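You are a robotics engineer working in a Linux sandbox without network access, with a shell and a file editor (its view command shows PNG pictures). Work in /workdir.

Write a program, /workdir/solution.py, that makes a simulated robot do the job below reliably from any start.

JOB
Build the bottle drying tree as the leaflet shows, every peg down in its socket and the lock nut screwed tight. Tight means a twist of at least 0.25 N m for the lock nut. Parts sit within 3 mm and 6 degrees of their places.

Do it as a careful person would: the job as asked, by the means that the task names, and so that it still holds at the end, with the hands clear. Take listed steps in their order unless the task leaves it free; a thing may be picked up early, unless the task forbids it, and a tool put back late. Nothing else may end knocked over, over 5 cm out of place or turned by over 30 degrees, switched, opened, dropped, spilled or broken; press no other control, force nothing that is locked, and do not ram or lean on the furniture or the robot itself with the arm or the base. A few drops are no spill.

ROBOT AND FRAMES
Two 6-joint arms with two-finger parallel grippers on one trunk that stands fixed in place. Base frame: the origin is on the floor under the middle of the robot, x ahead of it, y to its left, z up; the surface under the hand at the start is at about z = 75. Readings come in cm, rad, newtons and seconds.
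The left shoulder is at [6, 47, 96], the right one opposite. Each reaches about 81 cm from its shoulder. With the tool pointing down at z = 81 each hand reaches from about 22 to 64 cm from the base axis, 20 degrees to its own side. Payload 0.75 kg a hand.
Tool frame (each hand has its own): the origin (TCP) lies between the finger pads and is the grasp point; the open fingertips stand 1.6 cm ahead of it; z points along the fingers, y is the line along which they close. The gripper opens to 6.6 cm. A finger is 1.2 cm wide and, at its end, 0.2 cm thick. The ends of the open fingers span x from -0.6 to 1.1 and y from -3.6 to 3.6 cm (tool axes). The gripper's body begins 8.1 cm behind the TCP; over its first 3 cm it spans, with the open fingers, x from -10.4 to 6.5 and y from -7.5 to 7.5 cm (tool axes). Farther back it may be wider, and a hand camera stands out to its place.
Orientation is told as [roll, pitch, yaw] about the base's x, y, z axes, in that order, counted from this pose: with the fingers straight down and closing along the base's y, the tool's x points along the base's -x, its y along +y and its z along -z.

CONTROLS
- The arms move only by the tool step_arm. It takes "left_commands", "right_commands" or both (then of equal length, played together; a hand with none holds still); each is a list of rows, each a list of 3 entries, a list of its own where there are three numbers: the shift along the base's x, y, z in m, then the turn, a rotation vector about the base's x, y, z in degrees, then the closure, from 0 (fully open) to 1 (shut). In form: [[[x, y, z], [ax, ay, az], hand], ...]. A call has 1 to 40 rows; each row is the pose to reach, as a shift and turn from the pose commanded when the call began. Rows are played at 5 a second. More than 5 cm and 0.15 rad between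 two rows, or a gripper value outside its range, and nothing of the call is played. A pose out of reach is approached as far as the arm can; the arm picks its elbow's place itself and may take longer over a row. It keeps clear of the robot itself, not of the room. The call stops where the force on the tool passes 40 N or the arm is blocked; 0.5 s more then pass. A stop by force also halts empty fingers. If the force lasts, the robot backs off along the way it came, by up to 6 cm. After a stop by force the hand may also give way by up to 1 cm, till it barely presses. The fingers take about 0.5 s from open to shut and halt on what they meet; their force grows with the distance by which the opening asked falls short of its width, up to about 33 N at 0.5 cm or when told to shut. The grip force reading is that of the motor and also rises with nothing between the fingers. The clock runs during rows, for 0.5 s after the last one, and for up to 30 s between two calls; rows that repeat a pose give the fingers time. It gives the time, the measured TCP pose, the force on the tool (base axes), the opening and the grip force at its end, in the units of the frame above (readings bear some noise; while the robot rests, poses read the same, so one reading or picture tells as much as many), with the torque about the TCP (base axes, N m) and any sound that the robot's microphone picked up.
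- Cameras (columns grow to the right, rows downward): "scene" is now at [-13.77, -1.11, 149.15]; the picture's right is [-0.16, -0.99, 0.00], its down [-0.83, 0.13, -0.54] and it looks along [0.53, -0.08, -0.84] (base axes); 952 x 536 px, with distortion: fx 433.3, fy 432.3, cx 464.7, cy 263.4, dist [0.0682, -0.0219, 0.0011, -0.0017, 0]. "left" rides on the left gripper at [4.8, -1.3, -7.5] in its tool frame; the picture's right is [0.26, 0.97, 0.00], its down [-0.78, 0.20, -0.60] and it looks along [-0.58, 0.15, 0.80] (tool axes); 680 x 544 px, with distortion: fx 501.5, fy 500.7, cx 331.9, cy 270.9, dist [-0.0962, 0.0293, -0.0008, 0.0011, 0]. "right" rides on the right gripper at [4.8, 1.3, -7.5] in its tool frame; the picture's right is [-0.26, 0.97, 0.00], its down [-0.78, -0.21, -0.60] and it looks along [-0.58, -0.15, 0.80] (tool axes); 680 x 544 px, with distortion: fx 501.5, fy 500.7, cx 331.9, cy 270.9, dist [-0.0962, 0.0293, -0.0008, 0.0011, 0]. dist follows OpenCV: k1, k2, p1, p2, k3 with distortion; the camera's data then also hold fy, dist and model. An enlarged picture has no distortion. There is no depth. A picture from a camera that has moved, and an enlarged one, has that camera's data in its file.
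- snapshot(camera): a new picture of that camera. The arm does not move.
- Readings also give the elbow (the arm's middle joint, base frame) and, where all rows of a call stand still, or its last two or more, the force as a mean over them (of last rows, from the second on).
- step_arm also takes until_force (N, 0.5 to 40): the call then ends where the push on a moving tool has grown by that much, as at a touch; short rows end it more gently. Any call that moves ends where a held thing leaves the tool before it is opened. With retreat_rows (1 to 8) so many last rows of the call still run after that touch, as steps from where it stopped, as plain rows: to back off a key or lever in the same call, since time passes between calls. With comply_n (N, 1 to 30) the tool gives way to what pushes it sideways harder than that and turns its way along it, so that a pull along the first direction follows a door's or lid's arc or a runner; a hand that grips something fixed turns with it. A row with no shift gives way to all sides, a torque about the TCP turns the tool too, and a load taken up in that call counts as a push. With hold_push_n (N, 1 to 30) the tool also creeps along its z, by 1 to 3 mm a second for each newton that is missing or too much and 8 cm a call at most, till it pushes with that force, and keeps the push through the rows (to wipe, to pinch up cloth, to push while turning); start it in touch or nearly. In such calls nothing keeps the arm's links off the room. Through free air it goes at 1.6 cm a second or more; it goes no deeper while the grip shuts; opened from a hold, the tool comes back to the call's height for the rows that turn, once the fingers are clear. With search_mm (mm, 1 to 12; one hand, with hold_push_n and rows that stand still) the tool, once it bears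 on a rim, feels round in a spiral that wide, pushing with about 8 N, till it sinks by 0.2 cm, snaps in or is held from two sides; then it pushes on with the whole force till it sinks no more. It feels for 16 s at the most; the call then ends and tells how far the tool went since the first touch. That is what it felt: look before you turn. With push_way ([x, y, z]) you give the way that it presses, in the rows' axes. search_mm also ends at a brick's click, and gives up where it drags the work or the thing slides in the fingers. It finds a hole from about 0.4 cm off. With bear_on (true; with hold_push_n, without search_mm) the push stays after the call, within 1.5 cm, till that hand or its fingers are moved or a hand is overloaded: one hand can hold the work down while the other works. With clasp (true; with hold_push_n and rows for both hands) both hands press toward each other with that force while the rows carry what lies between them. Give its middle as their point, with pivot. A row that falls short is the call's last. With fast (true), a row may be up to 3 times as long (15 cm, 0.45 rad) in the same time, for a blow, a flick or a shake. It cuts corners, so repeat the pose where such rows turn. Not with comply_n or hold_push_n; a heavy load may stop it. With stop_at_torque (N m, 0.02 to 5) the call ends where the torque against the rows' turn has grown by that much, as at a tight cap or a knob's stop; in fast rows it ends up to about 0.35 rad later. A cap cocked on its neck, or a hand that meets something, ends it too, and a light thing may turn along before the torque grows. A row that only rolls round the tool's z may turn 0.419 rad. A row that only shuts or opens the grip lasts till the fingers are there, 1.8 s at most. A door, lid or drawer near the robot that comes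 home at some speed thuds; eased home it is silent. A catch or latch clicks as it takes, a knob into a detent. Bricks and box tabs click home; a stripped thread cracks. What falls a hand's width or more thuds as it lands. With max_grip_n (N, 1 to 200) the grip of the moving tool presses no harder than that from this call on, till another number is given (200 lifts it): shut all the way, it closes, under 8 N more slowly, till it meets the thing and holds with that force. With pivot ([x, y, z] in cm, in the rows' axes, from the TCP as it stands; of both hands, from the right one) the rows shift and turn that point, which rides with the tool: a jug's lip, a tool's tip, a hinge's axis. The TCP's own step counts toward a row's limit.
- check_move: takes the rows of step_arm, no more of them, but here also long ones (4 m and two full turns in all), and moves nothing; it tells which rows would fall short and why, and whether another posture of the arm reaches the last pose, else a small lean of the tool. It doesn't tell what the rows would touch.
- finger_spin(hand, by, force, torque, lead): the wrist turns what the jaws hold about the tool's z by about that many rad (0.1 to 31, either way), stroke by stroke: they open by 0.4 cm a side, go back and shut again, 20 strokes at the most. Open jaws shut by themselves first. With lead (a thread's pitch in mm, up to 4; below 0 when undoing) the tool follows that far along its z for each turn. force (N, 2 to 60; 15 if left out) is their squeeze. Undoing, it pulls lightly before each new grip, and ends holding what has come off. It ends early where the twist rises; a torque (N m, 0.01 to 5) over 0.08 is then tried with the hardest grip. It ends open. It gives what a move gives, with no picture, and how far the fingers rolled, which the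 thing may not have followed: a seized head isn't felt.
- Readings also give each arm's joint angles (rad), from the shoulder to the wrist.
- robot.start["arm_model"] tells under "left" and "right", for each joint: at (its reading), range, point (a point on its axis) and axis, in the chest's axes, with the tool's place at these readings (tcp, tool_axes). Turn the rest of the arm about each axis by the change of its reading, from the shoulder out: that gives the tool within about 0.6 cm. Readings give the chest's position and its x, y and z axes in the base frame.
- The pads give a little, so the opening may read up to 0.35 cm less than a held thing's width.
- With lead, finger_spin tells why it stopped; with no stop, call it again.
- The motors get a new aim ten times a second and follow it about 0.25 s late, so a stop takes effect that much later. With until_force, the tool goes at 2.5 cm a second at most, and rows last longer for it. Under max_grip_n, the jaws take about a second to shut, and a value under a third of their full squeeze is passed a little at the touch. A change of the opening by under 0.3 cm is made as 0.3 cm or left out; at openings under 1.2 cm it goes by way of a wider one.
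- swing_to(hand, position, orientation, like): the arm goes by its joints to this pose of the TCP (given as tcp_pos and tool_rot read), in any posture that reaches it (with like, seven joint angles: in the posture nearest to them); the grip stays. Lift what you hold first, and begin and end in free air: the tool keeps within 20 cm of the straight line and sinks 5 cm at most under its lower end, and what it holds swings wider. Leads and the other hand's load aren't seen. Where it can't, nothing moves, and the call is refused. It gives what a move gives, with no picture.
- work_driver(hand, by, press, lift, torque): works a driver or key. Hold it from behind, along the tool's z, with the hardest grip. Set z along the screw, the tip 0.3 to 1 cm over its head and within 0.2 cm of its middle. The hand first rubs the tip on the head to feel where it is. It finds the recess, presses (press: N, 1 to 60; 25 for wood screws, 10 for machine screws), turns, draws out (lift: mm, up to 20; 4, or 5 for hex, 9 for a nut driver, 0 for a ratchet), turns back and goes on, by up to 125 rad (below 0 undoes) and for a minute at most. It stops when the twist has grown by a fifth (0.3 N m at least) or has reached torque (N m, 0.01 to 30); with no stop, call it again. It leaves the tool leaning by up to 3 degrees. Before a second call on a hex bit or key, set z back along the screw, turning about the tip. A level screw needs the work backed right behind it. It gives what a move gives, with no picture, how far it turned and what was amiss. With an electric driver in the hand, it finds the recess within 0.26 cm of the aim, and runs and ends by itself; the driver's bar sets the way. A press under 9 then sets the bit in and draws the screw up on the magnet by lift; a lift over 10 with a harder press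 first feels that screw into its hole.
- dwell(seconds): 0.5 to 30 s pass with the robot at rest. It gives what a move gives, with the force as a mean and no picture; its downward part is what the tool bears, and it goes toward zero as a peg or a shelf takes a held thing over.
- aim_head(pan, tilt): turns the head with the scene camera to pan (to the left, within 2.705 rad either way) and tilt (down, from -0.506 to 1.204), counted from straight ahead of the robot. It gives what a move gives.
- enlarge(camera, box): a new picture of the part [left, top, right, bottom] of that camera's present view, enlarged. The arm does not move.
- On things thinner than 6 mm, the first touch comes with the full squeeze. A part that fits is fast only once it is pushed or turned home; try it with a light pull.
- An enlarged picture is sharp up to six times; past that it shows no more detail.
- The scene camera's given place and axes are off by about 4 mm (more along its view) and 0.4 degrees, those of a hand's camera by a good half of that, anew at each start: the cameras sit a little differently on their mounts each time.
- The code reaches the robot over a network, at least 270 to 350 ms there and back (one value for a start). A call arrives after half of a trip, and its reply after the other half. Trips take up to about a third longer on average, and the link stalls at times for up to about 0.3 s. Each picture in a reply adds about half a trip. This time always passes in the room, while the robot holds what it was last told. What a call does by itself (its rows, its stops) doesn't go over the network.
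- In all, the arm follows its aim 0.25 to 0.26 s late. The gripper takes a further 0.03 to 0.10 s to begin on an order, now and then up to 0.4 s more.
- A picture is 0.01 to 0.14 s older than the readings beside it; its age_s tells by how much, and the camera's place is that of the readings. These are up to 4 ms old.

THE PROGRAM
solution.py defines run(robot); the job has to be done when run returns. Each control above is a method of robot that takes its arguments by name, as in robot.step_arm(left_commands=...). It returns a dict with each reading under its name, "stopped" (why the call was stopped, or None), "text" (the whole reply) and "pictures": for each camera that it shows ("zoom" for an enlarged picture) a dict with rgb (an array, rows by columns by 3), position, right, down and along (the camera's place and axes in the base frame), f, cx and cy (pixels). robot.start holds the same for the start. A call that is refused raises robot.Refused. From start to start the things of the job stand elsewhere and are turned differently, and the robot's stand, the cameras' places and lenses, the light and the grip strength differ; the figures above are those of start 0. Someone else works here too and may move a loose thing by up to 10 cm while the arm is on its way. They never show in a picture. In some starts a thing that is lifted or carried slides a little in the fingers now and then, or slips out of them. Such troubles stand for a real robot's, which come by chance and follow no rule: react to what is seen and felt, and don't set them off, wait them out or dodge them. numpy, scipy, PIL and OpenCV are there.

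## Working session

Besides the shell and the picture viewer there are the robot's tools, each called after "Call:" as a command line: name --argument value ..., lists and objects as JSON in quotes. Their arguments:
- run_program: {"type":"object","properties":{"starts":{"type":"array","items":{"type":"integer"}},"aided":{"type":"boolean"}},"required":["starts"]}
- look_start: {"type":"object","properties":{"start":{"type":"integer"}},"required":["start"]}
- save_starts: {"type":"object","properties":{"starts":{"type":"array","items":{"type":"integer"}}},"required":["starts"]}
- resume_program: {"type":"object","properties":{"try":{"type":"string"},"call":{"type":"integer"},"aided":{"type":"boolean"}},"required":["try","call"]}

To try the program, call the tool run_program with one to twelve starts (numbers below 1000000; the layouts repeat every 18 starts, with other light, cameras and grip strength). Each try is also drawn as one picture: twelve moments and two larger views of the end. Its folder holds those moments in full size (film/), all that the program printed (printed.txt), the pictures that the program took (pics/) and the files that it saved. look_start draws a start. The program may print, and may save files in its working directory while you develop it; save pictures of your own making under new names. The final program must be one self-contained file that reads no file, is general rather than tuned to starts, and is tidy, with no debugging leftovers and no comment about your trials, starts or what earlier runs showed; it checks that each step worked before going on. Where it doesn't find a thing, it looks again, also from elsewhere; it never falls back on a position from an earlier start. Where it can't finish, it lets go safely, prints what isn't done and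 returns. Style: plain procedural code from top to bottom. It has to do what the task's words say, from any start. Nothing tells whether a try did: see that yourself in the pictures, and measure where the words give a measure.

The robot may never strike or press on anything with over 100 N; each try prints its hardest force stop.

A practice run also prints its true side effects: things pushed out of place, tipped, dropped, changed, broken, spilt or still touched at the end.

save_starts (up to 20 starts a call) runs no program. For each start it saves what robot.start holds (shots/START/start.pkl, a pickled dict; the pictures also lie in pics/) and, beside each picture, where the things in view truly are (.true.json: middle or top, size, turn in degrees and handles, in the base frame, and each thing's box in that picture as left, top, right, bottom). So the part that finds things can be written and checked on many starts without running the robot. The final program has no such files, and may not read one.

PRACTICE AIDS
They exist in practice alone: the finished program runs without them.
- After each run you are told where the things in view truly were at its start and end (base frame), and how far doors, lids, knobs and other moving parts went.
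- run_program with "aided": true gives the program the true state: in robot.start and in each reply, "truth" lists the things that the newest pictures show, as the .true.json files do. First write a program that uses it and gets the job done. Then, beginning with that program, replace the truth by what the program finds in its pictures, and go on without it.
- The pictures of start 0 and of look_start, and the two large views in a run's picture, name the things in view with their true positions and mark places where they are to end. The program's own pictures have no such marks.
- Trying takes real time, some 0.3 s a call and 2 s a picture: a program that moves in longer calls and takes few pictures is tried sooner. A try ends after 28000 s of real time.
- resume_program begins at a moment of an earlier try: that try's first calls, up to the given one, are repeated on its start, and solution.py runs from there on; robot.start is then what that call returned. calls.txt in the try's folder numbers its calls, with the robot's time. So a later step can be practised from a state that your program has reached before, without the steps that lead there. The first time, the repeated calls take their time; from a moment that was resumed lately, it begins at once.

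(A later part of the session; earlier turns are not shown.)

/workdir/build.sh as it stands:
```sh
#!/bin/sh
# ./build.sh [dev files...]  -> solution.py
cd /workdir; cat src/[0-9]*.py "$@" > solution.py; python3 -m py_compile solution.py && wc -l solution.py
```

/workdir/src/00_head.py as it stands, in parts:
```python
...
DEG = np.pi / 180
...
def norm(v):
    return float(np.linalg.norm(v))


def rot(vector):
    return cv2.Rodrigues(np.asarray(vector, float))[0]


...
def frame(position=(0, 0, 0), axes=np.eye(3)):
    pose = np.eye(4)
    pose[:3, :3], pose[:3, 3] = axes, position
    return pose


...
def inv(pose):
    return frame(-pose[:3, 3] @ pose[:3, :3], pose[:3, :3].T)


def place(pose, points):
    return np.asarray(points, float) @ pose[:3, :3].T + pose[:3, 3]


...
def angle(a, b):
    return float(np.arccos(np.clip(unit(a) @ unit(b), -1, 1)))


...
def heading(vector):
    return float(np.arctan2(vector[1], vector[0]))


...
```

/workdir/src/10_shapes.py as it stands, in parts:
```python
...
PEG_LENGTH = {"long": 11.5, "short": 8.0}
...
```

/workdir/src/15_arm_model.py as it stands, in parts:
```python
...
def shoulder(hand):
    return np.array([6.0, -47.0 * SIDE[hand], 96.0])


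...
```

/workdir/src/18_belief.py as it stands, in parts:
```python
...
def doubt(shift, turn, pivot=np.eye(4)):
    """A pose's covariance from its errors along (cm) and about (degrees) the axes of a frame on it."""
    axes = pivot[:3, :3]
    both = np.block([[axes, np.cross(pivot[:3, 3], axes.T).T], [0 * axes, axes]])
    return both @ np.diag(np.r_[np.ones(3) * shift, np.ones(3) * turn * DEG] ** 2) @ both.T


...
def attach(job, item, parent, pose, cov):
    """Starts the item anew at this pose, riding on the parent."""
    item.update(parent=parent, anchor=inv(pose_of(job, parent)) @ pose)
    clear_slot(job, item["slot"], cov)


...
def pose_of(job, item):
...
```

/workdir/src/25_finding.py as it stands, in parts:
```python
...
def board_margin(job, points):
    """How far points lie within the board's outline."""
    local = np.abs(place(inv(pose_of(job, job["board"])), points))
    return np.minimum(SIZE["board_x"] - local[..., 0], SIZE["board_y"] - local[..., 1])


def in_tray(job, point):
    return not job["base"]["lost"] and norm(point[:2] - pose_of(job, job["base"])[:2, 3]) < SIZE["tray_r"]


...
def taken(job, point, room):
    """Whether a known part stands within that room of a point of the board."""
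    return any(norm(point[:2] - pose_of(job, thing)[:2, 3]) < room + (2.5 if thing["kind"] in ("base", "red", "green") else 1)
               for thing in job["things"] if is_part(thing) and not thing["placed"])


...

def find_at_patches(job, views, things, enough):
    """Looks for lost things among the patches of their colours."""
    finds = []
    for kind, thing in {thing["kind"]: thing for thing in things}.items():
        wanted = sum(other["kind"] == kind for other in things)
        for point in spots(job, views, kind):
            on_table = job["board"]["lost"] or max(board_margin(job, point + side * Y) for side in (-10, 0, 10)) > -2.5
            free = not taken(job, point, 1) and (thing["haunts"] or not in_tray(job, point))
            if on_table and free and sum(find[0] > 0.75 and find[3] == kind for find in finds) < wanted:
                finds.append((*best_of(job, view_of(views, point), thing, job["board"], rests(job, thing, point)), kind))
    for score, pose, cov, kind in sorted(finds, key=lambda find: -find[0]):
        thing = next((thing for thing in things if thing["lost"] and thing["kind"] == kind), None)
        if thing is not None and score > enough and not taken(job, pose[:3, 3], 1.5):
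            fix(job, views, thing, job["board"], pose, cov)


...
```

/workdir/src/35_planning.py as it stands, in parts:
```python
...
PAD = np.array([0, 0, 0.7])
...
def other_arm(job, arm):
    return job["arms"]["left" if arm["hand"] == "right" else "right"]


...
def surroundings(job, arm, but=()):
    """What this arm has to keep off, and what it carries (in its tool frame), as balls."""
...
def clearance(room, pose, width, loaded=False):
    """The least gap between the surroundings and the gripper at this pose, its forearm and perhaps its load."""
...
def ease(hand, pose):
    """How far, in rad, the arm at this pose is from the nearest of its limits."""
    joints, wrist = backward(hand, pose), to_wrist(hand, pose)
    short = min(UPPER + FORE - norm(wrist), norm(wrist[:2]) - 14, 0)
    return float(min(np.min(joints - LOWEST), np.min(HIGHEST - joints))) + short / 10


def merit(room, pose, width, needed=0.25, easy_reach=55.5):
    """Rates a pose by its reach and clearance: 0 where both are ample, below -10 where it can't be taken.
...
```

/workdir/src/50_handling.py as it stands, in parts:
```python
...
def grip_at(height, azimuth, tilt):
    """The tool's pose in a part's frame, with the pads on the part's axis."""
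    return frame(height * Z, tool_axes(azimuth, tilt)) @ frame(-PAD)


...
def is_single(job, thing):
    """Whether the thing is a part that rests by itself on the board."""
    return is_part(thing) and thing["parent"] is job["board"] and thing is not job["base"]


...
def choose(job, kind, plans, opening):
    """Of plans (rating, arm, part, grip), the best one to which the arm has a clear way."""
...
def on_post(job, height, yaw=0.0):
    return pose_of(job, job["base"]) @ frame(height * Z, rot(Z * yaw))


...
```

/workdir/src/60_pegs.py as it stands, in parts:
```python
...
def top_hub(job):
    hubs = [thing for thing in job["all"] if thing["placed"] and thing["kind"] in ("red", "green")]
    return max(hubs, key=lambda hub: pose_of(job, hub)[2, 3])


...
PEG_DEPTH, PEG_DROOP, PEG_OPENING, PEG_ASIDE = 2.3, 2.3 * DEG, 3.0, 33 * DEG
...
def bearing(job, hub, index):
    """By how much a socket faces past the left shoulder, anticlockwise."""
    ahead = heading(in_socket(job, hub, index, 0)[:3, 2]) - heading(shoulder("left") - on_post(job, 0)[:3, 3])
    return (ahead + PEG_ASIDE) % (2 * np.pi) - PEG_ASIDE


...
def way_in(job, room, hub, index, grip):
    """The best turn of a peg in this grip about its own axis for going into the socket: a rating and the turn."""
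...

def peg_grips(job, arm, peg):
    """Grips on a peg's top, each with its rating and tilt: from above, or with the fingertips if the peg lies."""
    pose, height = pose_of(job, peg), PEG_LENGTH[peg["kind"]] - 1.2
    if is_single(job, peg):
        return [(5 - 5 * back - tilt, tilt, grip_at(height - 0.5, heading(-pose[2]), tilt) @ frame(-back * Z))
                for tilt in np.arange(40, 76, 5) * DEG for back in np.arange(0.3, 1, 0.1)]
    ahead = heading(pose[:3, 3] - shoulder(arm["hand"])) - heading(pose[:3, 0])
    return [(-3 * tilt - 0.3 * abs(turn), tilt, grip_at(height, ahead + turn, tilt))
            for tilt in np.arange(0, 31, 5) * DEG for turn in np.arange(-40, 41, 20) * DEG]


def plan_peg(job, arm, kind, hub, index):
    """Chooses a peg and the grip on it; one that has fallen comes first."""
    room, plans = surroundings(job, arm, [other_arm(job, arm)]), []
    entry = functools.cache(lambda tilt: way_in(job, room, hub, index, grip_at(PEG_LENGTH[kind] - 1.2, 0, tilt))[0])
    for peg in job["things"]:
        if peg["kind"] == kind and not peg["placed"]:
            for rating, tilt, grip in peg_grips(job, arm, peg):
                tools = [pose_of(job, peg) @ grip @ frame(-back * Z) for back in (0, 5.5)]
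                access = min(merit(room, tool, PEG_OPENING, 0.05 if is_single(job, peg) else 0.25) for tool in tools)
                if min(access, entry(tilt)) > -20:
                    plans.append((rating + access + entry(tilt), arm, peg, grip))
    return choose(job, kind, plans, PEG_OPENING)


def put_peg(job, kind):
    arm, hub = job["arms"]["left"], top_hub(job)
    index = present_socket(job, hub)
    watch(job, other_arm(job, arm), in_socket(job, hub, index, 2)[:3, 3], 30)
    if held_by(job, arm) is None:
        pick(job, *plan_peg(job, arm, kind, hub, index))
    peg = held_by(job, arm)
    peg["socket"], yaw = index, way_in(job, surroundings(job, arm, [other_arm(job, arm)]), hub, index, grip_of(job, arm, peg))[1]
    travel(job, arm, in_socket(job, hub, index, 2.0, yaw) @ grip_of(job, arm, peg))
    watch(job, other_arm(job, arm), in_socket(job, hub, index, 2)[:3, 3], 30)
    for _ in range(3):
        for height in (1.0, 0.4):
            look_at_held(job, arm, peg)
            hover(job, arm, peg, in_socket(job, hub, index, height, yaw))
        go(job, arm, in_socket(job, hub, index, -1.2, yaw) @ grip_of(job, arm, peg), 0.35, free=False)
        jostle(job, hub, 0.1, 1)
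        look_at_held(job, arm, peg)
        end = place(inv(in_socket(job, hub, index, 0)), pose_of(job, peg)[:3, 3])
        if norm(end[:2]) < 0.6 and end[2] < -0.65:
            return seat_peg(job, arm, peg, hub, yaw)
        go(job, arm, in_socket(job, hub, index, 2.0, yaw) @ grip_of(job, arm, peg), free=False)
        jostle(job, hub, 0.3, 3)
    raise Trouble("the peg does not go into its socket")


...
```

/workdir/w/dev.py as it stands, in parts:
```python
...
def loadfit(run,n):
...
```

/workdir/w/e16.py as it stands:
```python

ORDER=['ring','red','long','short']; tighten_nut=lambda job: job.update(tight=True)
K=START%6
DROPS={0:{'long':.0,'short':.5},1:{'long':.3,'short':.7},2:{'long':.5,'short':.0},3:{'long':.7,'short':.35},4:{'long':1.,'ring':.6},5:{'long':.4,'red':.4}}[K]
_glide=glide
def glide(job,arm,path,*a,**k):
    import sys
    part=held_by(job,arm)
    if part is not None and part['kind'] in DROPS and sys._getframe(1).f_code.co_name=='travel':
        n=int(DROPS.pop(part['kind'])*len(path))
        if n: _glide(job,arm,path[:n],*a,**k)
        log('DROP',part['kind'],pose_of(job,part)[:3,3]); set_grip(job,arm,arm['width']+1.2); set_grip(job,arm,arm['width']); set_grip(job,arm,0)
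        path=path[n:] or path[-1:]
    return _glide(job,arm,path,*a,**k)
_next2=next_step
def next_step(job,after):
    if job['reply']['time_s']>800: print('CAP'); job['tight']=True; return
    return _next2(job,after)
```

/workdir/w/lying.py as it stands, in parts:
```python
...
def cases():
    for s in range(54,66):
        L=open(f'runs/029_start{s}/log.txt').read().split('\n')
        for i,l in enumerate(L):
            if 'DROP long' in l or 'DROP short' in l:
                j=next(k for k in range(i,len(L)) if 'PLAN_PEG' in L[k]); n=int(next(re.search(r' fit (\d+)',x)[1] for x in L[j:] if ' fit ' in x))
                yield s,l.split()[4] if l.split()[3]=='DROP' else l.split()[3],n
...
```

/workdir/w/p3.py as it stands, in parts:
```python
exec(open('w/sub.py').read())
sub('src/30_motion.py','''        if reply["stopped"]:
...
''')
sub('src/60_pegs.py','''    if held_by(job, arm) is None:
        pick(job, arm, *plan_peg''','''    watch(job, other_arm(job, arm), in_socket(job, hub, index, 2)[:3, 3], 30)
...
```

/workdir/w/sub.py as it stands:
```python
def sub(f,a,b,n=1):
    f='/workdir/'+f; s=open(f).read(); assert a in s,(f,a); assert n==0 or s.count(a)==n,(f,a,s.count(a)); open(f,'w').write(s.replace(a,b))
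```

```bash
cd /workdir; export OMP_NUM_THREADS=1; cp -r src bak/src_i; cat > w/p1.py <<'EOF'
exec(open('w/sub.py').read())
f='src/60_pegs.py'
s=open(f).read()
a=s.index('def peg_grips'); b=s.index('def put_peg')
s=s[:a]+'''def peg_grips(job, arm, peg):
    """Grips on a peg, each with its rating and its like on the peg's top: its height there and its tilt.

    A peg that stands is taken from above, one that lies with the fingertips and toward either end."""
    pose, length, grips = pose_of(job, peg), PEG_LENGTH[peg["kind"]], []
    if not is_single(job, peg):
        ahead = heading(pose[:3, 3] - shoulder(arm["hand"])) - heading(pose[:3, 0])
        return [(-3 * tilt - 0.3 * abs(turn), grip_at(length - 1.2, ahead + turn, tilt), length - 1.2, tilt)
                for tilt in np.arange(0, 31, 5) * DEG for turn in np.arange(-40, 41, 20) * DEG]
    for end, height in itertools.product((np.eye(4), end_for_end(peg)), np.linspace(length - 1.5, length / 2 + 0.3, 4)):
        for tilt, back in itertools.product(np.arange(40, 91, 10) * DEG, (0.4, 0.6, 0.8)):
            grip = end @ grip_at(height, heading(-(pose @ end)[2]), tilt) @ frame(-back * Z)
            grips.append((10 - 5 * back - tilt, grip, height, tilt))
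    return grips


def end_for_end(peg):
    return frame(PEG_LENGTH[peg["kind"]] * Z, rot(X * np.pi))


def plan_peg(job, arm, kind, hub, index):
    """Chooses a peg and the grip on it; one that has fallen comes first."""
    room, plans = surroundings(job, arm, [other_arm(job, arm)]), []
    entry = functools.cache(lambda height, tilt: way_in(job, room, hub, index, grip_at(height, 0, tilt))[0])
    for peg in job["things"]:
        if peg["kind"] == kind and not peg["placed"]:
            for rating, grip, height, tilt in peg_grips(job, arm, peg):
                tools = [pose_of(job, peg) @ grip @ frame(-back * Z) for back in (0, 5.5)]
                access = min(merit(room, tool, PEG_OPENING, 0.05 if is_single(job, peg) else 0.25) for tool in tools)
                if access > -20 and entry(height, tilt) > -20:
                    plans.append((rating + access + entry(height, tilt), arm, peg, grip))
    arm, peg, grip, opening = choose(job, kind, plans, PEG_OPENING)
    if place(grip, PAD)[2] < PEG_LENGTH[kind] / 2:
        attach(job, peg, job["board"], pose_of(job, peg) @ end_for_end(peg), doubt(0.2, [2, 2, 0.01]))
        grip = inv(end_for_end(peg)) @ grip
    return arm, peg, grip, opening


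'''+s[b:]
open(f,'w').write(s)
EOF
python w/p1.py; cat > w/lying2.py <<'EOF'
exec(open('w/lying.py').read().split("if __name__")[0])
import time
for s,kind,n in cases():
    job=loadfit(f'029_start{s}',n)[0]; arm=job['arms']['left']; hub=top_hub(job)
    filled=[p['socket'] for p in job['all'] if p['parent'] is hub and p['placed']]
    index=min((bearing(job,hub,i),i) for i in range(4) if i not in filled)[1]
    L=[(place(pose_of(job,p),PEG_LENGTH[kind]/2*Z).round(1),pose_of(job,p)[:3,2].round(2),round(p['match'],2)) for p in job['things'] if p['kind']==kind and is_single(job,p)]
    t=time.time(); _,peg,grip,_=plan_peg(job,arm,kind,hub,index)
    print(s,kind,L,'->',is_single(job,peg),place(grip,PAD).round(1),round(angle(grip[:3,2],-Z)/DEG),'%.1fs'%(time.time()-t))
EOF
./build.sh w/debug.py; cat w/dev.py | head -30; python w/lying2.py
```

```text
2156 solution.py
import glob,json,pickle,sys,time,os
from PIL import Image
for _f in sorted(glob.glob('/workdir/src/[0-9]*.py')): exec(compile(open(_f).read(),_f,'exec'))
np.set_printoptions(precision=2,suppress=True,linewidth=200)
def loadpic(path):
    path=path[:-4] if path.endswith('.png') else path
    d=json.load(open(path+'.json')); d['rgb']=np.array(Image.open(path+'.png').convert('RGB')); return d
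class Fake:
    def __init__(s,n): s.start=pickle.load(open(f'/workdir/shots/{n%18}/start.pkl','rb'))
def survey_job(run,n):
    job=new_job(Fake(n)); fs=sorted(glob.glob(f'/workdir/runs/{run}_start{n}/pics/*.png'))[3:]
    for h,arm in job['arms'].items(): arm['read']=backward(h,frame([28,-58*SIDE[h],108],tool_axes(-0.4*SIDE[h],0)))
    P=[loadpic(f) for f in fs[:4]]; cam=job['cameras']['scene']; cam['anchor']=told_pose(P[0])
    V=[make_view(job,cam,p) for p in P]; job['overview']=V[0]
    return job,V
def truth(n): return json.load(open(f'/workdir/shots/{n%18}/pics/000_scene.true.json'))['things']
def overlay(job,view,things,sc=1,crop=False):
    follow(job,[view])
    im=cv2.resize(view['rgb'],None,fx=sc,fy=sc,interpolation=cv2.INTER_CUBIC); allp=[]
    for t in things:
        k=shown(job,view,t)
        if len(k)==0: continue
        P,uv,n,d,l=outline(view,t['shape'],pose_of(job,t),k); gap,cl=seek_edges(view,uv,n,1.2); allp.append(uv)
        for (u,v),g,c in zip(uv,gap,cl):
            cv2.circle(im,(int((u+.5)*sc*16-8),int((v+.5)*sc*16-8)),18,(0,255,0) if abs(g)<1.8 and c>.25 else (0,200,255),-1,cv2.LINE_AA,4)
    if crop and allp:
        a=np.vstack(allp)*sc; lo=np.maximum(a.min(0)-25,0).astype(int); hi=(a.max(0)+25).astype(int); im=im[lo[1]:hi[1],lo[0]:hi[0]]
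    return im
def sheet(ims,path,cols=3,cell=None):
    if cell:
54 long [] -> False [ 0.   0.  10.3] 0 0.4s
54 short [(array([41.9, 11.7, 76.8]), array([0.07, 1.  , 0.02]), np.float64(0.77))] -> False [0.  0.  6.8] 0 0.3s
55 long [(array([ 61.5, -19.5,  76.7]), array([-0.02,  1.  ,  0.01]), np.float64(0.89))] -> False [ 0.   0.  10.3] 0 0.4s
55 short [(array([39.8,  6.6, 76.7]), array([-0.5 ,  0.87, -0.01]), np.float64(0.93))] -> True [-0.8 -0.   6.8] 70 0.4s
56 long [] -> False [ 0.   0.  10.3] 10 0.3s
56 short [] -> False [0.  0.  6.8] 0 0.2s
57 long [(array([34.8,  7.2, 76.6]), array([-0.57,  0.82,  0.  ]), np.float64(0.94))] -> False [ 0.   0.  10.3] 0 0.3s
57 short [(array([44.4, 13.6, 76.7]), array([-1.  , -0.06, -0.01]), np.float64(0.91))] -> False [0.  0.  6.8] 0 0.3s
58 long [(array([60.8,  9.4, 76.7]), array([-0.01,  1.  ,  0.  ]), np.float64(0.57))] -> False [ 0.   0.  10.3] 0 0.4s
59 long [] -> False [ 0.   0.  10.3] 0 0.3s
60 long [] -> False [ 0.   0.  10.3] 5 0.3s
60 short [(array([58.7, 10.3, 76.7]), array([-0.89,  0.46,  0.02]), np.float64(0.9))] -> True [-0.8  0.   6.8] 70 0.3s
61 long [(array([ 61.2, -16.3,  77.2]), array([ 0.01,  1.  , -0.01]), np.float64(0.61))] -> False [ 0.   0.  10.3] 0 0.3s
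61 short [(array([36.6,  9.9, 76.9]), array([-0.58,  0.82,  0.02]), np.float64(0.9))] -> True [-0.4 -0.   6.6] 80 0.3s
62 long [(array([49.6, 17.1, 76.7]), array([-0.45,  0.89, -0.01]), np.float64(0.97))] -> False [ 0.   0.  10.3] 0 0.4s
62 short [] -> False [0.  0.  6.8] 0 0.3s
63 long [(array([36.3, 19.7, 76.9]), array([-0.63,  0.78, -0.03]), np.float64(0.96))] -> True [-0.4 -0.  10.1] 70 0.5s
63 short [(array([36.4, 12.1, 76.6]), array([0.67, 0.74, 0.03]), np.float64(0.93))] -> True [-0.6  0.   6. ] 70 0.5s
64 long [(array([34.7,  4.8, 76.9]), array([-0.95, -0.3 , -0.03]), np.float64(0.95))] -> True [-0.6  0.   6.3] 70 0.6s
65 long [(array([65. , 11.1, 77.2]), array([-0.04,  1.  ,  0.01]), np.float64(0.65))] -> False [ 0.   0.  10.3] 0 0.3s
```

```bash
cd /workdir; export OMP_NUM_THREADS=1; cat > w/lying3.py <<'EOF'
exec(open('w/lying.py').read().split("if __name__")[0])
for s,kind,n in cases():
    if (s,kind) not in ((54,'short'),(57,'long'),(57,'short'),(62,'long')): continue
    job=loadfit(f'029_start{s}',n)[0]; arm=job['arms']['left']; hub=top_hub(job)
    filled=[p['socket'] for p in job['all'] if p['parent'] is hub and p['placed']]
    index=min((bearing(job,hub,i),i) for i in range(4) if i not in filled)[1]
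    room=surroundings(job,arm,[other_arm(job,arm)])
    peg=next(p for p in job['things'] if p['kind']==kind and is_single(job,p)); P=pose_of(job,peg)
    print(s,kind,'base',on_post(job,0)[:2,3],[ (t['kind'],pose_of(job,t)[:2,3].round(0)) for t in job['things'] if t['parent'] is job['board'] and t is not peg and norm(pose_of(job,t)[:2,3]-P[:2,3])<20])
    for W in (3.0,2.3):
      o=[]
      for r,g,h,T in peg_grips(job,arm,peg):
        ts=[P@g@frame(-b*Z) for b in (0,5.5)]
        e=min(ease('left',t) for t in ts); c=min(clearance(room,t,W) for t in ts)
        o.append((round(min(e,c),2),round(e,2),round(c,2),round(h,1),round(T/DEG)))
      o.sort(reverse=True); print(W,[(tuple(map(float,x)),round(float(way_in(job,room,hub,index,grip_at(x[3],0,x[4]*DEG))[0]),1)) for x in o[:3]])
EOF
python w/lying3.py
```

```text
54 short base [47.17 -9.09] [('base', array([47., -9.])), ('nut', array([30., -5.])), ('long rack', array([52., 17.])), ('short rack', array([40., 17.]))]
3.0 [((-0.72, -0.62, -0.72, 5.0, 50.0), -0.6), ((-0.73, -0.63, -0.73, 5.0, 50.0), -0.6), ((-0.74, -0.64, -0.74, 5.0, 50.0), -0.6)]
2.3 [((-0.5, -0.46, -0.5, 6.5, 60.0), -0.7), ((-0.53, 0.1, -0.53, 6.5, 70.0), -1.3), ((-0.57, -0.45, -0.57, 6.5, 60.0), -0.7)]
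57 long base [ 45.79 -12.14] [('base', array([ 46., -12.])), ('long rack', array([52., 13.])), ('short rack', array([39., 13.]))]
3.0 [((-0.14, -0.14, 0.21, 10.0, 70.0), -1.2), ((-0.14, -0.14, 0.21, 8.7, 70.0), -1.9), ((-0.14, -0.14, 0.21, 7.4, 70.0), -20.5)]
2.3 [((-0.14, -0.14, 0.21, 10.0, 70.0), -1.2), ((-0.14, -0.14, 0.21, 8.7, 70.0), -1.9), ((-0.14, -0.14, 0.21, 7.4, 70.0), -20.5)]
57 short base [46.04 -9.47] [('long rack', array([51., 13.])), ('long', array([38.,  3.])), ('short rack', array([39., 13.]))]
3.0 [((0.43, 0.43, 0.47, 5.0, 90.0), -21.3), ((0.41, 0.41, 0.49, 4.3, 90.0), -21.2), ((0.29, 0.41, 0.29, 4.3, 90.0), -21.2)]
2.3 [((0.43, 0.43, 0.47, 5.0, 90.0), -21.3), ((0.41, 0.41, 0.49, 4.3, 90.0), -21.2), ((0.29, 0.41, 0.29, 4.3, 90.0), -21.2)]
62 long base [50.9  -7.64] [('base', array([51., -8.])), ('nut', array([38., 16.])), ('long rack', array([56., 23.])), ('short rack', array([44., 23.]))]
3.0 [((-0.45, -0.34, -0.45, 10.0, 80.0), -2.0), ((-0.51, -0.34, -0.51, 10.0, 80.0), -2.0), ((-0.57, -0.33, -0.57, 10.0, 80.0), -2.0)]
2.3 [((-0.44, -0.34, -0.44, 10.0, 80.0), -2.0), ((-0.44, -0.34, -0.44, 10.0, 80.0), -2.0), ((-0.46, -0.33, -0.46, 10.0, 80.0), -2.0)]
```

```bash
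cd /workdir; export OMP_NUM_THREADS=1; cat > w/p2.py <<'EOF'
exec(open('w/sub.py').read())
f='src/25_finding.py'
sub(f,'''def find_at_patches(job, views, things, enough):''','''def may_be_at(job, thing, point):
    """Whether a patch may be the thing; the leaflet's white foot looks like a long peg."""
    on_table = job["board"]["lost"] or max(board_margin(job, point + side * Y) for side in (-10, 0, 10)) > -2.5
    on_leaflet = thing["kind"] == "long" and place(inv(pose_of(job, job["leaflet"])), point)[0] > -2.5
    return on_table and not on_leaflet and not taken(job, point, 1) and (thing["haunts"] or not in_tray(job, point))


def find_at_patches(job, views, things, enough):''')
sub(f,'''            on_table = job["board"]["lost"] or max(board_margin(job, point + side * Y) for side in (-10, 0, 10)) > -2.5
            free = not taken(job, point, 1) and (thing["haunts"] or not in_tray(job, point))
            if on_table and free and sum(''','''            if may_be_at(job, thing, point) and sum(''')
EOF
python w/p2.py; cat w/refind.py; cat > w/lf.py <<'EOF'
exec(open('w/lying.py').read().split("if __name__")[0])
for s,kind,n in cases():
    job=loadfit(f'029_start{s}',n)[0]
    for p in job['things']:
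        if p['kind']==kind and is_single(job,p): print(s,kind,place(inv(pose_of(job,job['leaflet'])),place(pose_of(job,p),PEG_LENGTH[kind]/2*Z)).round(1),round(p['match'],2))
EOF
python w/lf.py
```

```text
exec(open('w/dev.py').read())
import re
for run in sys.argv[1:]:
    L=open(f'runs/{run}/log.txt').read().split('\n')
    for i,l in enumerate(L):
        m=re.search(r'find_lost (\d+) (.*)',l)
        if not m: continue
        job,views,_=loadfit(run,int(m[1])); t=time.process_time(); was=missing(job)
        find_lost(job,views,0.6)
        H=next(x for x in L[i:] if 'HUNT' in x); ref=[(k,np.array(p.split(),float)) for k,p in re.findall(r'(\w+) [\d.]+ \[([^\]]*)\]',H)]
        odd=[(t['kind'],pose_of(job,t)[:3,3].round(1),round(float(pose_of(job,t)[2,2]),2)) for t in was if not t['lost'] and (min([norm(p-pose_of(job,t)[:2,3]) for k,p in ref if t['kind'].endswith(k)]+[9])>0.4 or pose_of(job,t)[2,2]<.85)]
        print(run,m[1],'was',m[2],'now',[t['kind'] for t in missing(job)],odd,'cpu %.1f'%(time.process_time()-t),flush=True)
54 short [-19.2  22.2   0.9] 0.77
55 long [  0.3 -15.4   0.6] 0.89
55 short [-21.   10.9   1. ] 0.93
57 long [-27.5  22.2   0.1] 0.94
57 short [-17.7  28.4   0.3] 0.91
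58 long [-2.  14.8  0.6] 0.57
60 short [-14.3  15.4   0.3] 0.9
61 long [ -0.2 -11.1   1.1] 0.61
61 short [-24.7  15.3   1.4] 0.9
62 long [-15.6  22.1   0.8] 0.97
63 long [-24.8  19.8   1.1] 0.96
63 short [-24.8  12.2   0.9] 0.93
64 long [-25.5  10.4   1.3] 0.95
65 long [-0.9 16.   1.1] 0.65
```

```bash
cd /workdir; sed -i 's/point)\[0\] > -2.5$/point)[0] > -3/' src/25_finding.py; grep -n "on_leaflet =" src/25_finding.py; grep -n -E "DROP|REPLY|TROUBLE|HUNT|TURNED|STEP" runs/029_start59/log.txt | cut -c1-260; ./build.sh w/debug.py w/e16.py
```

```text
248:    on_leaflet = thing["kind"] == "long" and place(inv(pose_of(job, job["leaflet"])), point)[0] > -3
1:[    0     0] STEP 1 False
3:[    6    40] HUNT missing [] | base 0.93 [47.9 -5.4] leaflet 0.79 [61.4 -5.3] nut 0.78 [30.5  2.5] ring 0.94 [ 29.5 -31.7] ring 0.89 [ 30.1 -38.5] ring 0.86 [ 30.1 -21.2] red 0.88 [ 39.5 -36. ] red 0.87 [ 53.  -30.5] green 0.86 [ 49.7 -45.2] long rack 0.83 
63:[  161   318] STEP 2 False
74:[  184   355] DROP red [ 43.15 -24.83  88.28]
75:[  184   358]   REPLY None ["right joints allow a turn about the tool's z of: [1.745, -4.363]", 'heard: thud']
80:[  192   367] TROUBLE Trouble('the red hub has slipped out of the fingers')
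81:[  192   367] STEP 2 True
86:[  208   400] HUNT missing [] | base 0.93 [47.5 -5.6] leaflet 0.79 [61.  -5.5] nut 0.80 [30.2  2.4] ring 0.94 [ 29.  -31.7] ring 0.90 [ 29.7 -38.5] red 0.88 [ 43.1 -24.6] red 0.88 [ 52.5 -30.6] green 0.87 [ 49.3 -45.3] long rack 0.78 [51.8 22.4] short rack 
100:[  236   449] TROUBLE Trouble('the red hub is not where it was')
101:[  236   449] STEP 2 True
105:[  252   484] HUNT missing [] | base 0.92 [47.5 -5.6] leaflet 0.79 [61.  -5.5] nut 0.79 [30.2  2.4] ring 0.94 [ 29.  -31.7] ring 0.90 [ 29.6 -38.5] red 0.90 [ 37.2 -25.5] red 0.87 [ 52.5 -30.6] green 0.87 [ 49.3 -45.3] long rack 0.78 [51.9 22.4] short rack
138:[  311   614] STEP 3 False
153:[  351   718] TURNED level 9 tilt 35 stretch 53.0 asked -65 got -64 eff 0.99 shift [-0.92 -2.22] moved [-1.01 -1.65] base [46.51 -7.22 76.14] -63.8
167:[  378   753] DROP long [ 50.78  17.33 102.1 ]
168:[  378   758]   REPLY None ["left joints allow a turn about the tool's z of: [2.793, -3.142]", 'heard: thud']
173:[  388   766] TROUBLE Trouble('the long peg has slipped out of the fingers')
174:[  388   766] STEP 3 True
204:[  500   932] HUNT missing ['long'] | base 0.89 [46.4 -7.1] leaflet 0.79 [60.9 -5.3] nut 0.79 [30.1  2.5] ring 0.94 [ 29.  -31.6] ring 0.89 [ 29.6 -38.4] red 0.88 [ 52.5 -30.5] green 0.87 [ 49.3 -45.2] long rack 0.77 [51.7 22.5] short rack 0.71 [39.3 22.4]
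262:[  588  1126] STEP 4 False
274:[  624  1218]   REPLY None ["right joints allow a turn about the tool's z of: [1.745, -4.189]", 'heard: thud']
279:[  637  1234] TURNED level 9 tilt 40 stretch 52.9 asked -100 got -60 eff 0.60 shift [ 0.61 -1.48] moved [-1.45  1.25] base [45.   -5.77 76.15] -123.6
310:[  686  1315] STEP 5 False
2179 solution.py
```

Call:
run_program --starts '[55,57,60,61,63,64]'

```text
start 55: the program ran to its end; ended at 743 s after 306 calls; force stops 0; side effects: none; picture: runs/030_start55/film.png
truly, at the start (base frame, cm): spacer ring middle [31.1, -12.2, 77.2], turned -19.0 degrees; peg hub middle [54.0, -24.8, 78.5], turned -90.0 degrees; long peg middle [49.0, 29.2, 81.9], turned -90.0 degrees; long peg middle [49.0, 24.8, 81.9], turned -90.0 degrees; long peg middle [49.0, 20.4, 81.9], turned -90.0 degrees; long peg middle [49.0, 16.0, 81.9], turned -90.0 degrees; spacer ring middle [45.5, -25.6, 77.2], turned -110.0 degrees; peg hub middle [52.8, -40.6, 78.5], turned -134.0 degrees; long peg middle [54.5, 29.2, 81.9], turned -90.0 degrees; long peg middle [54.5, 24.8, 81.9], turned -90.0 degrees; long peg middle [54.5, 20.4, 81.9], turned -90.0 degrees; long peg middle [54.5, 16.0, 81.9], turned -90.0 degrees; spacer ring middle [30.2, -31.5, 77.2], turned 123.0 degrees; peg hub middle [36.7, -42.2, 78.5], turned 93.0 degrees; short peg middle [39.5, 29.2, 80.2], turned -90.0 degrees; short peg middle [39.5, 24.8, 80.2], turned -90.0 degrees
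truly, at the end (base frame, cm): spacer ring middle [31.1, -12.2, 77.2], turned -19.0 degrees; peg hub middle [46.4, -9.1, 82.5], turned -150.0 degrees; long peg middle [42.7, 18.9, 76.8], turned 0.0 degrees; long peg middle [51.8, -6.0, 85.7], turned 148.0 degrees; long peg middle [49.0, 20.4, 81.9], turned -90.0 degrees; long peg middle [49.0, 16.0, 81.9], turned -90.0 degrees; spacer ring middle [46.5, -9.1, 79.2], turned -150.0 degrees; peg hub middle [52.8, -40.6, 78.5], turned -134.0 degrees; long peg middle [54.5, 29.2, 81.9], turned -90.0 degrees; long peg middle [54.5, 24.8, 81.9], turned -90.0 degrees; long peg middle [54.5, 20.4, 81.9], turned -90.0 degrees; long peg middle [54.5, 16.0, 81.9], turned -90.0 degrees; spacer ring middle [30.2, -31.5, 77.2], turned 123.0 degrees; peg hub middle [36.7, -42.2, 78.5], turned 93.0 degrees; short peg middle [39.5, 29.2, 80.2], turned -90.0 degrees; short peg middle [39.5, 24.8, 80.2], turned -90.0 degrees
Step 3: the long peg has slipped out of the fingers.
Step 3: the long peg is not where it was.
Step 4: the short peg has slipped out of the fingers.
The tree is built and its lock nut is tight.

start 57: the program ran to its end; ended at 766 s after 295 calls; force stops 0; side effects: bt knob on the floor; picture: runs/030_start57/film.png
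truly, at the start (base frame, cm): spacer ring middle [41.0, -33.5, 77.2], turned 178.0 degrees; peg hub middle [54.0, -34.8, 78.5], turned -90.0 degrees; long peg middle [49.0, 19.2, 81.9], turned -90.0 degrees; long peg middle [49.0, 14.8, 81.9], turned -90.0 degrees; long peg middle [49.0, 10.4, 81.9], turned -90.0 degrees; long peg middle [49.0, 6.0, 81.9], turned -90.0 degrees; spacer ring middle [29.9, -32.8, 77.2], turned -101.0 degrees; peg hub middle [61.6, -49.4, 78.5], turned 75.0 degrees; long peg middle [54.5, 19.2, 81.9], turned -90.0 degrees; long peg middle [54.5, 14.8, 81.9], turned -90.0 degrees; long peg middle [54.5, 10.4, 81.9], turned -90.0 degrees; long peg middle [54.5, 6.0, 81.9], turned -90.0 degrees; spacer ring middle [31.5, -25.7, 77.2], turned 111.0 degrees; peg hub middle [36.9, -46.7, 78.5], turned -112.0 degrees; short peg middle [39.5, 19.2, 80.2], turned -90.0 degrees; short peg middle [39.5, 14.8, 80.2], turned -90.0 degrees
truly, at the end (base frame, cm): spacer ring middle [41.0, -33.5, 77.2], turned 178.0 degrees; peg hub middle [46.9, -10.0, 82.5], turned -138.0 degrees; long peg middle [49.0, 19.2, 81.9], turned -90.0 degrees; long peg middle [51.5, -5.9, 85.7], turned 2.0 degrees; long peg middle [49.0, 10.4, 81.9], turned -90.0 degrees; long peg middle [49.0, 6.0, 81.9], turned -90.0 degrees; spacer ring middle [29.9, -32.8, 77.2], turned -101.0 degrees; peg hub middle [61.6, -49.4, 78.5], turned 75.0 degrees; long peg middle [54.5, 19.2, 81.9], turned -90.0 degrees; long peg middle [54.5, 14.8, 81.9], turned -90.0 degrees; long peg middle [54.5, 10.4, 81.9], turned -90.0 degrees; long peg middle [54.5, 6.0, 81.9], turned -90.0 degrees; spacer ring middle [46.9, -10.0, 79.2], turned 43.0 degrees; peg hub middle [36.9, -46.7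, 78.5], turned -112.0 degrees; short peg middle [43.5, -6.2, 84.4], turned -165.0 degrees; short peg middle [39.5, 14.8, 80.2], turned -89.0 degrees
Step 3: the long peg has slipped out of the fingers.
Step 4: the short peg has slipped out of the fingers.
The tree is built and its lock nut is tight.

start 60: the program ran to its end; ended at 555 s after 225 calls; force stops 0; side effects: none; picture: runs/030_start60/film.png
truly, at the start (base frame, cm): spacer ring middle [51.2, -45.3, 76.6], turned 65.0 degrees; peg hub middle [64.0, -24.8, 78.5], turned -90.0 degrees; long peg middle [59.0, 29.2, 81.9], turned -90.0 degrees; long peg middle [59.0, 24.8, 81.9], turned -90.0 degrees; long peg middle [59.0, 20.4, 81.9], turned -90.0 degrees; long peg middle [59.0, 16.0, 81.9], turned -90.0 degrees; spacer ring middle [45.0, -23.8, 77.2], turned -90.0 degrees; peg hub middle [64.9, -39.1, 78.5], turned -36.0 degrees; long peg middle [64.5, 29.2, 81.9], turned -90.0 degrees; long peg middle [64.5, 24.8, 81.9], turned -90.0 degrees; long peg middle [64.5, 20.4, 81.9], turned -90.0 degrees; long peg middle [64.5, 16.0, 81.9], turned -90.0 degrees; spacer ring middle [40.3, -32.3, 77.2], turned 110.0 degrees; peg hub middle [49.0, -35.8, 78.5], turned -90.0 degrees; short peg middle [49.5, 29.2, 80.2], turned -90.0 degrees; short peg middle [49.5, 24.8, 80.2], turned -90.0 degrees
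truly, at the end (base frame, cm): spacer ring middle [51.2, -45.4, 76.6], turned 65.0 degrees; peg hub middle [64.0, -24.8, 78.5], turned -90.0 degrees; long peg middle [57.3, -2.6, 85.8], turned 8.0 degrees; long peg middle [59.0, 24.8, 81.9], turned -90.0 degrees; long peg middle [59.0, 20.4, 81.9], turned -90.0 degrees; long peg middle [59.0, 16.0, 81.9], turned -90.0 degrees; spacer ring middle [54.2, -7.9, 79.2], turned -121.0 degrees; peg hub middle [64.9, -39.1, 78.5], turned -36.0 degrees; long peg middle [64.5, 29.2, 81.9], turned -90.0 degrees; long peg middle [64.5, 24.8, 81.9], turned -90.0 degrees; long peg middle [64.5, 20.4, 81.9], turned -90.0 degrees; long peg middle [64.5, 16.0, 81.9], turned -90.0 degrees; spacer ring middle [40.3, -32.3, 77.2], turned 110.0 degrees; peg hub middle [54.1, -7.8, 82.5], turned -122.0 degrees; short peg middle [49.8, -5.2, 84.4], turned 0.0 degrees; short peg middle [49.5, 24.8, 80.2], turned -90.0 degrees
Step 3: the long peg has slipped out of the fingers.
Step 4: the short peg has slipped out of the fingers.
The tree is built and its lock nut is tight.

start 61: the program ran to its end; ended at 580 s after 231 calls; force stops 0; side effects: none; picture: runs/030_start61/film.png
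truly, at the start (base frame, cm): spacer ring middle [45.1, -26.6, 77.2], turned -50.0 degrees; peg hub middle [54.0, -24.8, 78.5], turned -90.0 degrees; long peg middle [49.0, 29.2, 81.9], turned -90.0 degrees; long peg middle [49.0, 24.8, 81.9], turned -90.0 degrees; long peg middle [49.0, 20.4, 81.9], turned -90.0 degrees; long peg middle [49.0, 16.0, 81.9], turned -90.0 degrees; spacer ring middle [30.6, -40.1, 77.2], turned -51.0 degrees; peg hub middle [58.8, -37.9, 78.5], turned 40.0 degrees; long peg middle [54.5, 29.2, 81.9], turned -90.0 degrees; long peg middle [54.5, 24.8, 81.9], turned -90.0 degrees; long peg middle [54.5, 20.4, 81.9], turned -90.0 degrees; long peg middle [54.5, 16.0, 81.9], turned -90.0 degrees; spacer ring middle [30.6, -20.8, 77.2], turned -166.0 degrees; peg hub middle [40.9, -37.6, 78.5], turned -95.0 degrees; short peg middle [39.5, 29.2, 80.2], turned -90.0 degrees; short peg middle [39.5, 24.8, 80.2], turned -90.0 degrees
truly, at the end (base frame, cm): spacer ring middle [46.4, -9.1, 79.2], turned -136.0 degrees; peg hub middle [54.0, -24.8, 78.5], turned -90.0 degrees; long peg middle [41.1, 26.6, 79.0], turned -82.0 degrees; long peg middle [50.8, -4.8, 85.7], turned 162.0 degrees; long peg middle [49.0, 20.4, 81.9], turned -90.0 degrees; long peg middle [49.0, 16.0, 81.9], turned -90.0 degrees; spacer ring middle [30.6, -40.1, 77.2], turned -51.0 degrees; peg hub middle [58.8, -37.9, 78.5], turned 40.0 degrees; long peg middle [54.5, 29.2, 81.9], turned -90.0 degrees; long peg middle [54.5, 24.8, 81.9], turned -90.0 degrees; long peg middle [54.5, 20.4, 81.9], turned -90.0 degrees; long peg middle [54.5, 16.0, 81.9], turned -90.0 degrees; spacer ring middle [30.6, -20.8, 77.2], turned -166.0 degrees; peg hub middle [46.4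, -9.1, 82.5], turned -135.0 degrees; short peg middle [39.5, 29.1, 80.2], turned -101.0 degrees; short peg middle [39.5, 24.8, 80.2], turned -90.0 degrees
Step 3: the long peg has slipped out of the fingers.
Step 4: the short peg has slipped out of the fingers.
The tree is built and its lock nut is tight.

start 63: the program ran to its end; ended at 562 s after 232 calls; force stops 0; side effects: none; picture: runs/030_start63/film.png
truly, at the start (base frame, cm): spacer ring middle [44.3, -21.9, 77.2], turned -54.0 degrees; peg hub middle [54.0, -19.8, 78.5], turned -90.0 degrees; long peg middle [49.0, 34.2, 81.9], turned -90.0 degrees; long peg middle [49.0, 29.8, 81.9], turned -90.0 degrees; long peg middle [49.0, 25.4, 81.9], turned -90.0 degrees; long peg middle [49.0, 21.0, 81.9], turned -90.0 degrees; spacer ring middle [44.3, -31.9, 77.2], turned 25.0 degrees; peg hub middle [55.2, -35.1, 78.5], turned 6.0 degrees; long peg middle [54.5, 34.2, 81.9], turned -90.0 degrees; long peg middle [54.5, 29.8, 81.9], turned -90.0 degrees; long peg middle [54.5, 25.4, 81.9], turned -90.0 degrees; long peg middle [54.5, 21.0, 81.9], turned -90.0 degrees; spacer ring middle [30.6, -16.6, 77.2], turned 95.0 degrees; peg hub middle [32.1, -29.9, 78.5], turned 165.0 degrees; short peg middle [39.5, 34.2, 80.2], turned -90.0 degrees; short peg middle [39.5, 29.8, 80.2], turned -90.0 degrees
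truly, at the end (base frame, cm): spacer ring middle [46.0, -4.7, 79.2], turned -150.0 degrees; peg hub middle [54.0, -19.8, 78.5], turned -90.0 degrees; long peg middle [51.3, -1.7, 85.7], turned -164.0 degrees; long peg middle [49.0, 29.8, 81.9], turned -90.0 degrees; long peg middle [49.0, 25.4, 81.9], turned -90.0 degrees; long peg middle [49.0, 21.0, 81.9], turned -90.0 degrees; spacer ring middle [44.3, -31.9, 77.2], turned 25.0 degrees; peg hub middle [55.2, -35.1, 78.5], turned 6.0 degrees; long peg middle [54.5, 34.2, 81.9], turned -90.0 degrees; long peg middle [54.5, 29.8, 81.9], turned -90.0 degrees; long peg middle [54.5, 25.4, 81.9], turned -90.0 degrees; long peg middle [54.5, 21.0, 81.9], turned -90.0 degrees; spacer ring middle [30.6, -16.6, 77.2], turned 95.0 degrees; peg hub middle [46.0, -4.7, 82.5], turned -60.0 degrees; short peg middle [39.5, 34.2, 80.2], turned -90.0 degrees; short peg middle [43.5, -0.3, 84.4], turned -125.0 degrees
Step 3: the long peg has slipped out of the fingers.
Step 4: the short peg has slipped out of the fingers.
The tree is built and its lock nut is tight.

start 64: the program ran to its end; ended at 818 s after 323 calls; force stops 0; side effects: none; picture: runs/030_start64/film.png
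truly, at the start (base frame, cm): spacer ring middle [56.5, -44.4, 76.7], turned -160.0 degrees; peg hub middle [54.0, -24.8, 78.5], turned -90.0 degrees; long peg middle [49.0, 29.2, 81.9], turned -90.0 degrees; long peg middle [49.0, 24.8, 81.9], turned -90.0 degrees; long peg middle [49.0, 20.4, 81.9], turned -90.0 degrees; long peg middle [49.0, 16.0, 81.9], turned -90.0 degrees; spacer ring middle [30.0, -16.2, 77.2], turned 40.0 degrees; peg hub middle [39.2, -28.7, 78.5], turned -11.0 degrees; long peg middle [54.5, 29.2, 81.9], turned -90.0 degrees; long peg middle [54.5, 24.8, 81.9], turned -90.0 degrees; long peg middle [54.5, 20.4, 81.9], turned -90.0 degrees; long peg middle [54.5, 16.0, 81.9], turned -90.0 degrees; spacer ring middle [30.0, -37.1, 77.2], turned -54.0 degrees; peg hub middle [42.0, -45.6, 77.7], turned -172.0 degrees; short peg middle [39.5, 29.2, 80.2], turned -90.0 degrees; short peg middle [39.5, 24.8, 80.2], turned -90.0 degrees
truly, at the end (base frame, cm): spacer ring middle [60.4, -49.1, 76.0], turned -153.0 degrees; peg hub middle [54.0, -24.8, 78.5], turned -90.0 degrees; long peg middle [56.4, -5.3, 78.7], turned 156.0 degrees; long peg middle [52.3, -4.7, 85.7], turned 152.0 degrees; long peg middle [49.0, 20.4, 81.9], turned -90.0 degrees; long peg middle [49.0, 16.0, 81.9], turned -90.0 degrees; spacer ring middle [47.2, -8.2, 79.2], turned 36.0 degrees; peg hub middle [39.2, -28.7, 78.5], turned -11.0 degrees; long peg middle [54.5, 29.2, 81.9], turned -90.0 degrees; long peg middle [54.5, 24.8, 81.9], turned -90.0 degrees; long peg middle [54.5, 20.4, 81.9], turned -90.0 degrees; long peg middle [54.5, 16.0, 81.9], turned -90.0 degrees; spacer ring middle [30.0, -37.1, 77.2], turned -54.0 degrees; peg hub middle [47.3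, -8.2, 82.5], turned 35.0 degrees; short peg middle [39.5, 29.2, 80.2], turned -90.0 degrees; short peg middle [39.5, 24.8, 80.2], turned -90.0 degrees
Step 1: the spacer ring is not where it was.
Step 1: the spacer ring has slipped out of the fingers.
Step 3: the long peg has slipped out of the fingers.
Step 3: the peg is not seen in its socket.
CAP
The tree is built and its lock nut is tight.
```

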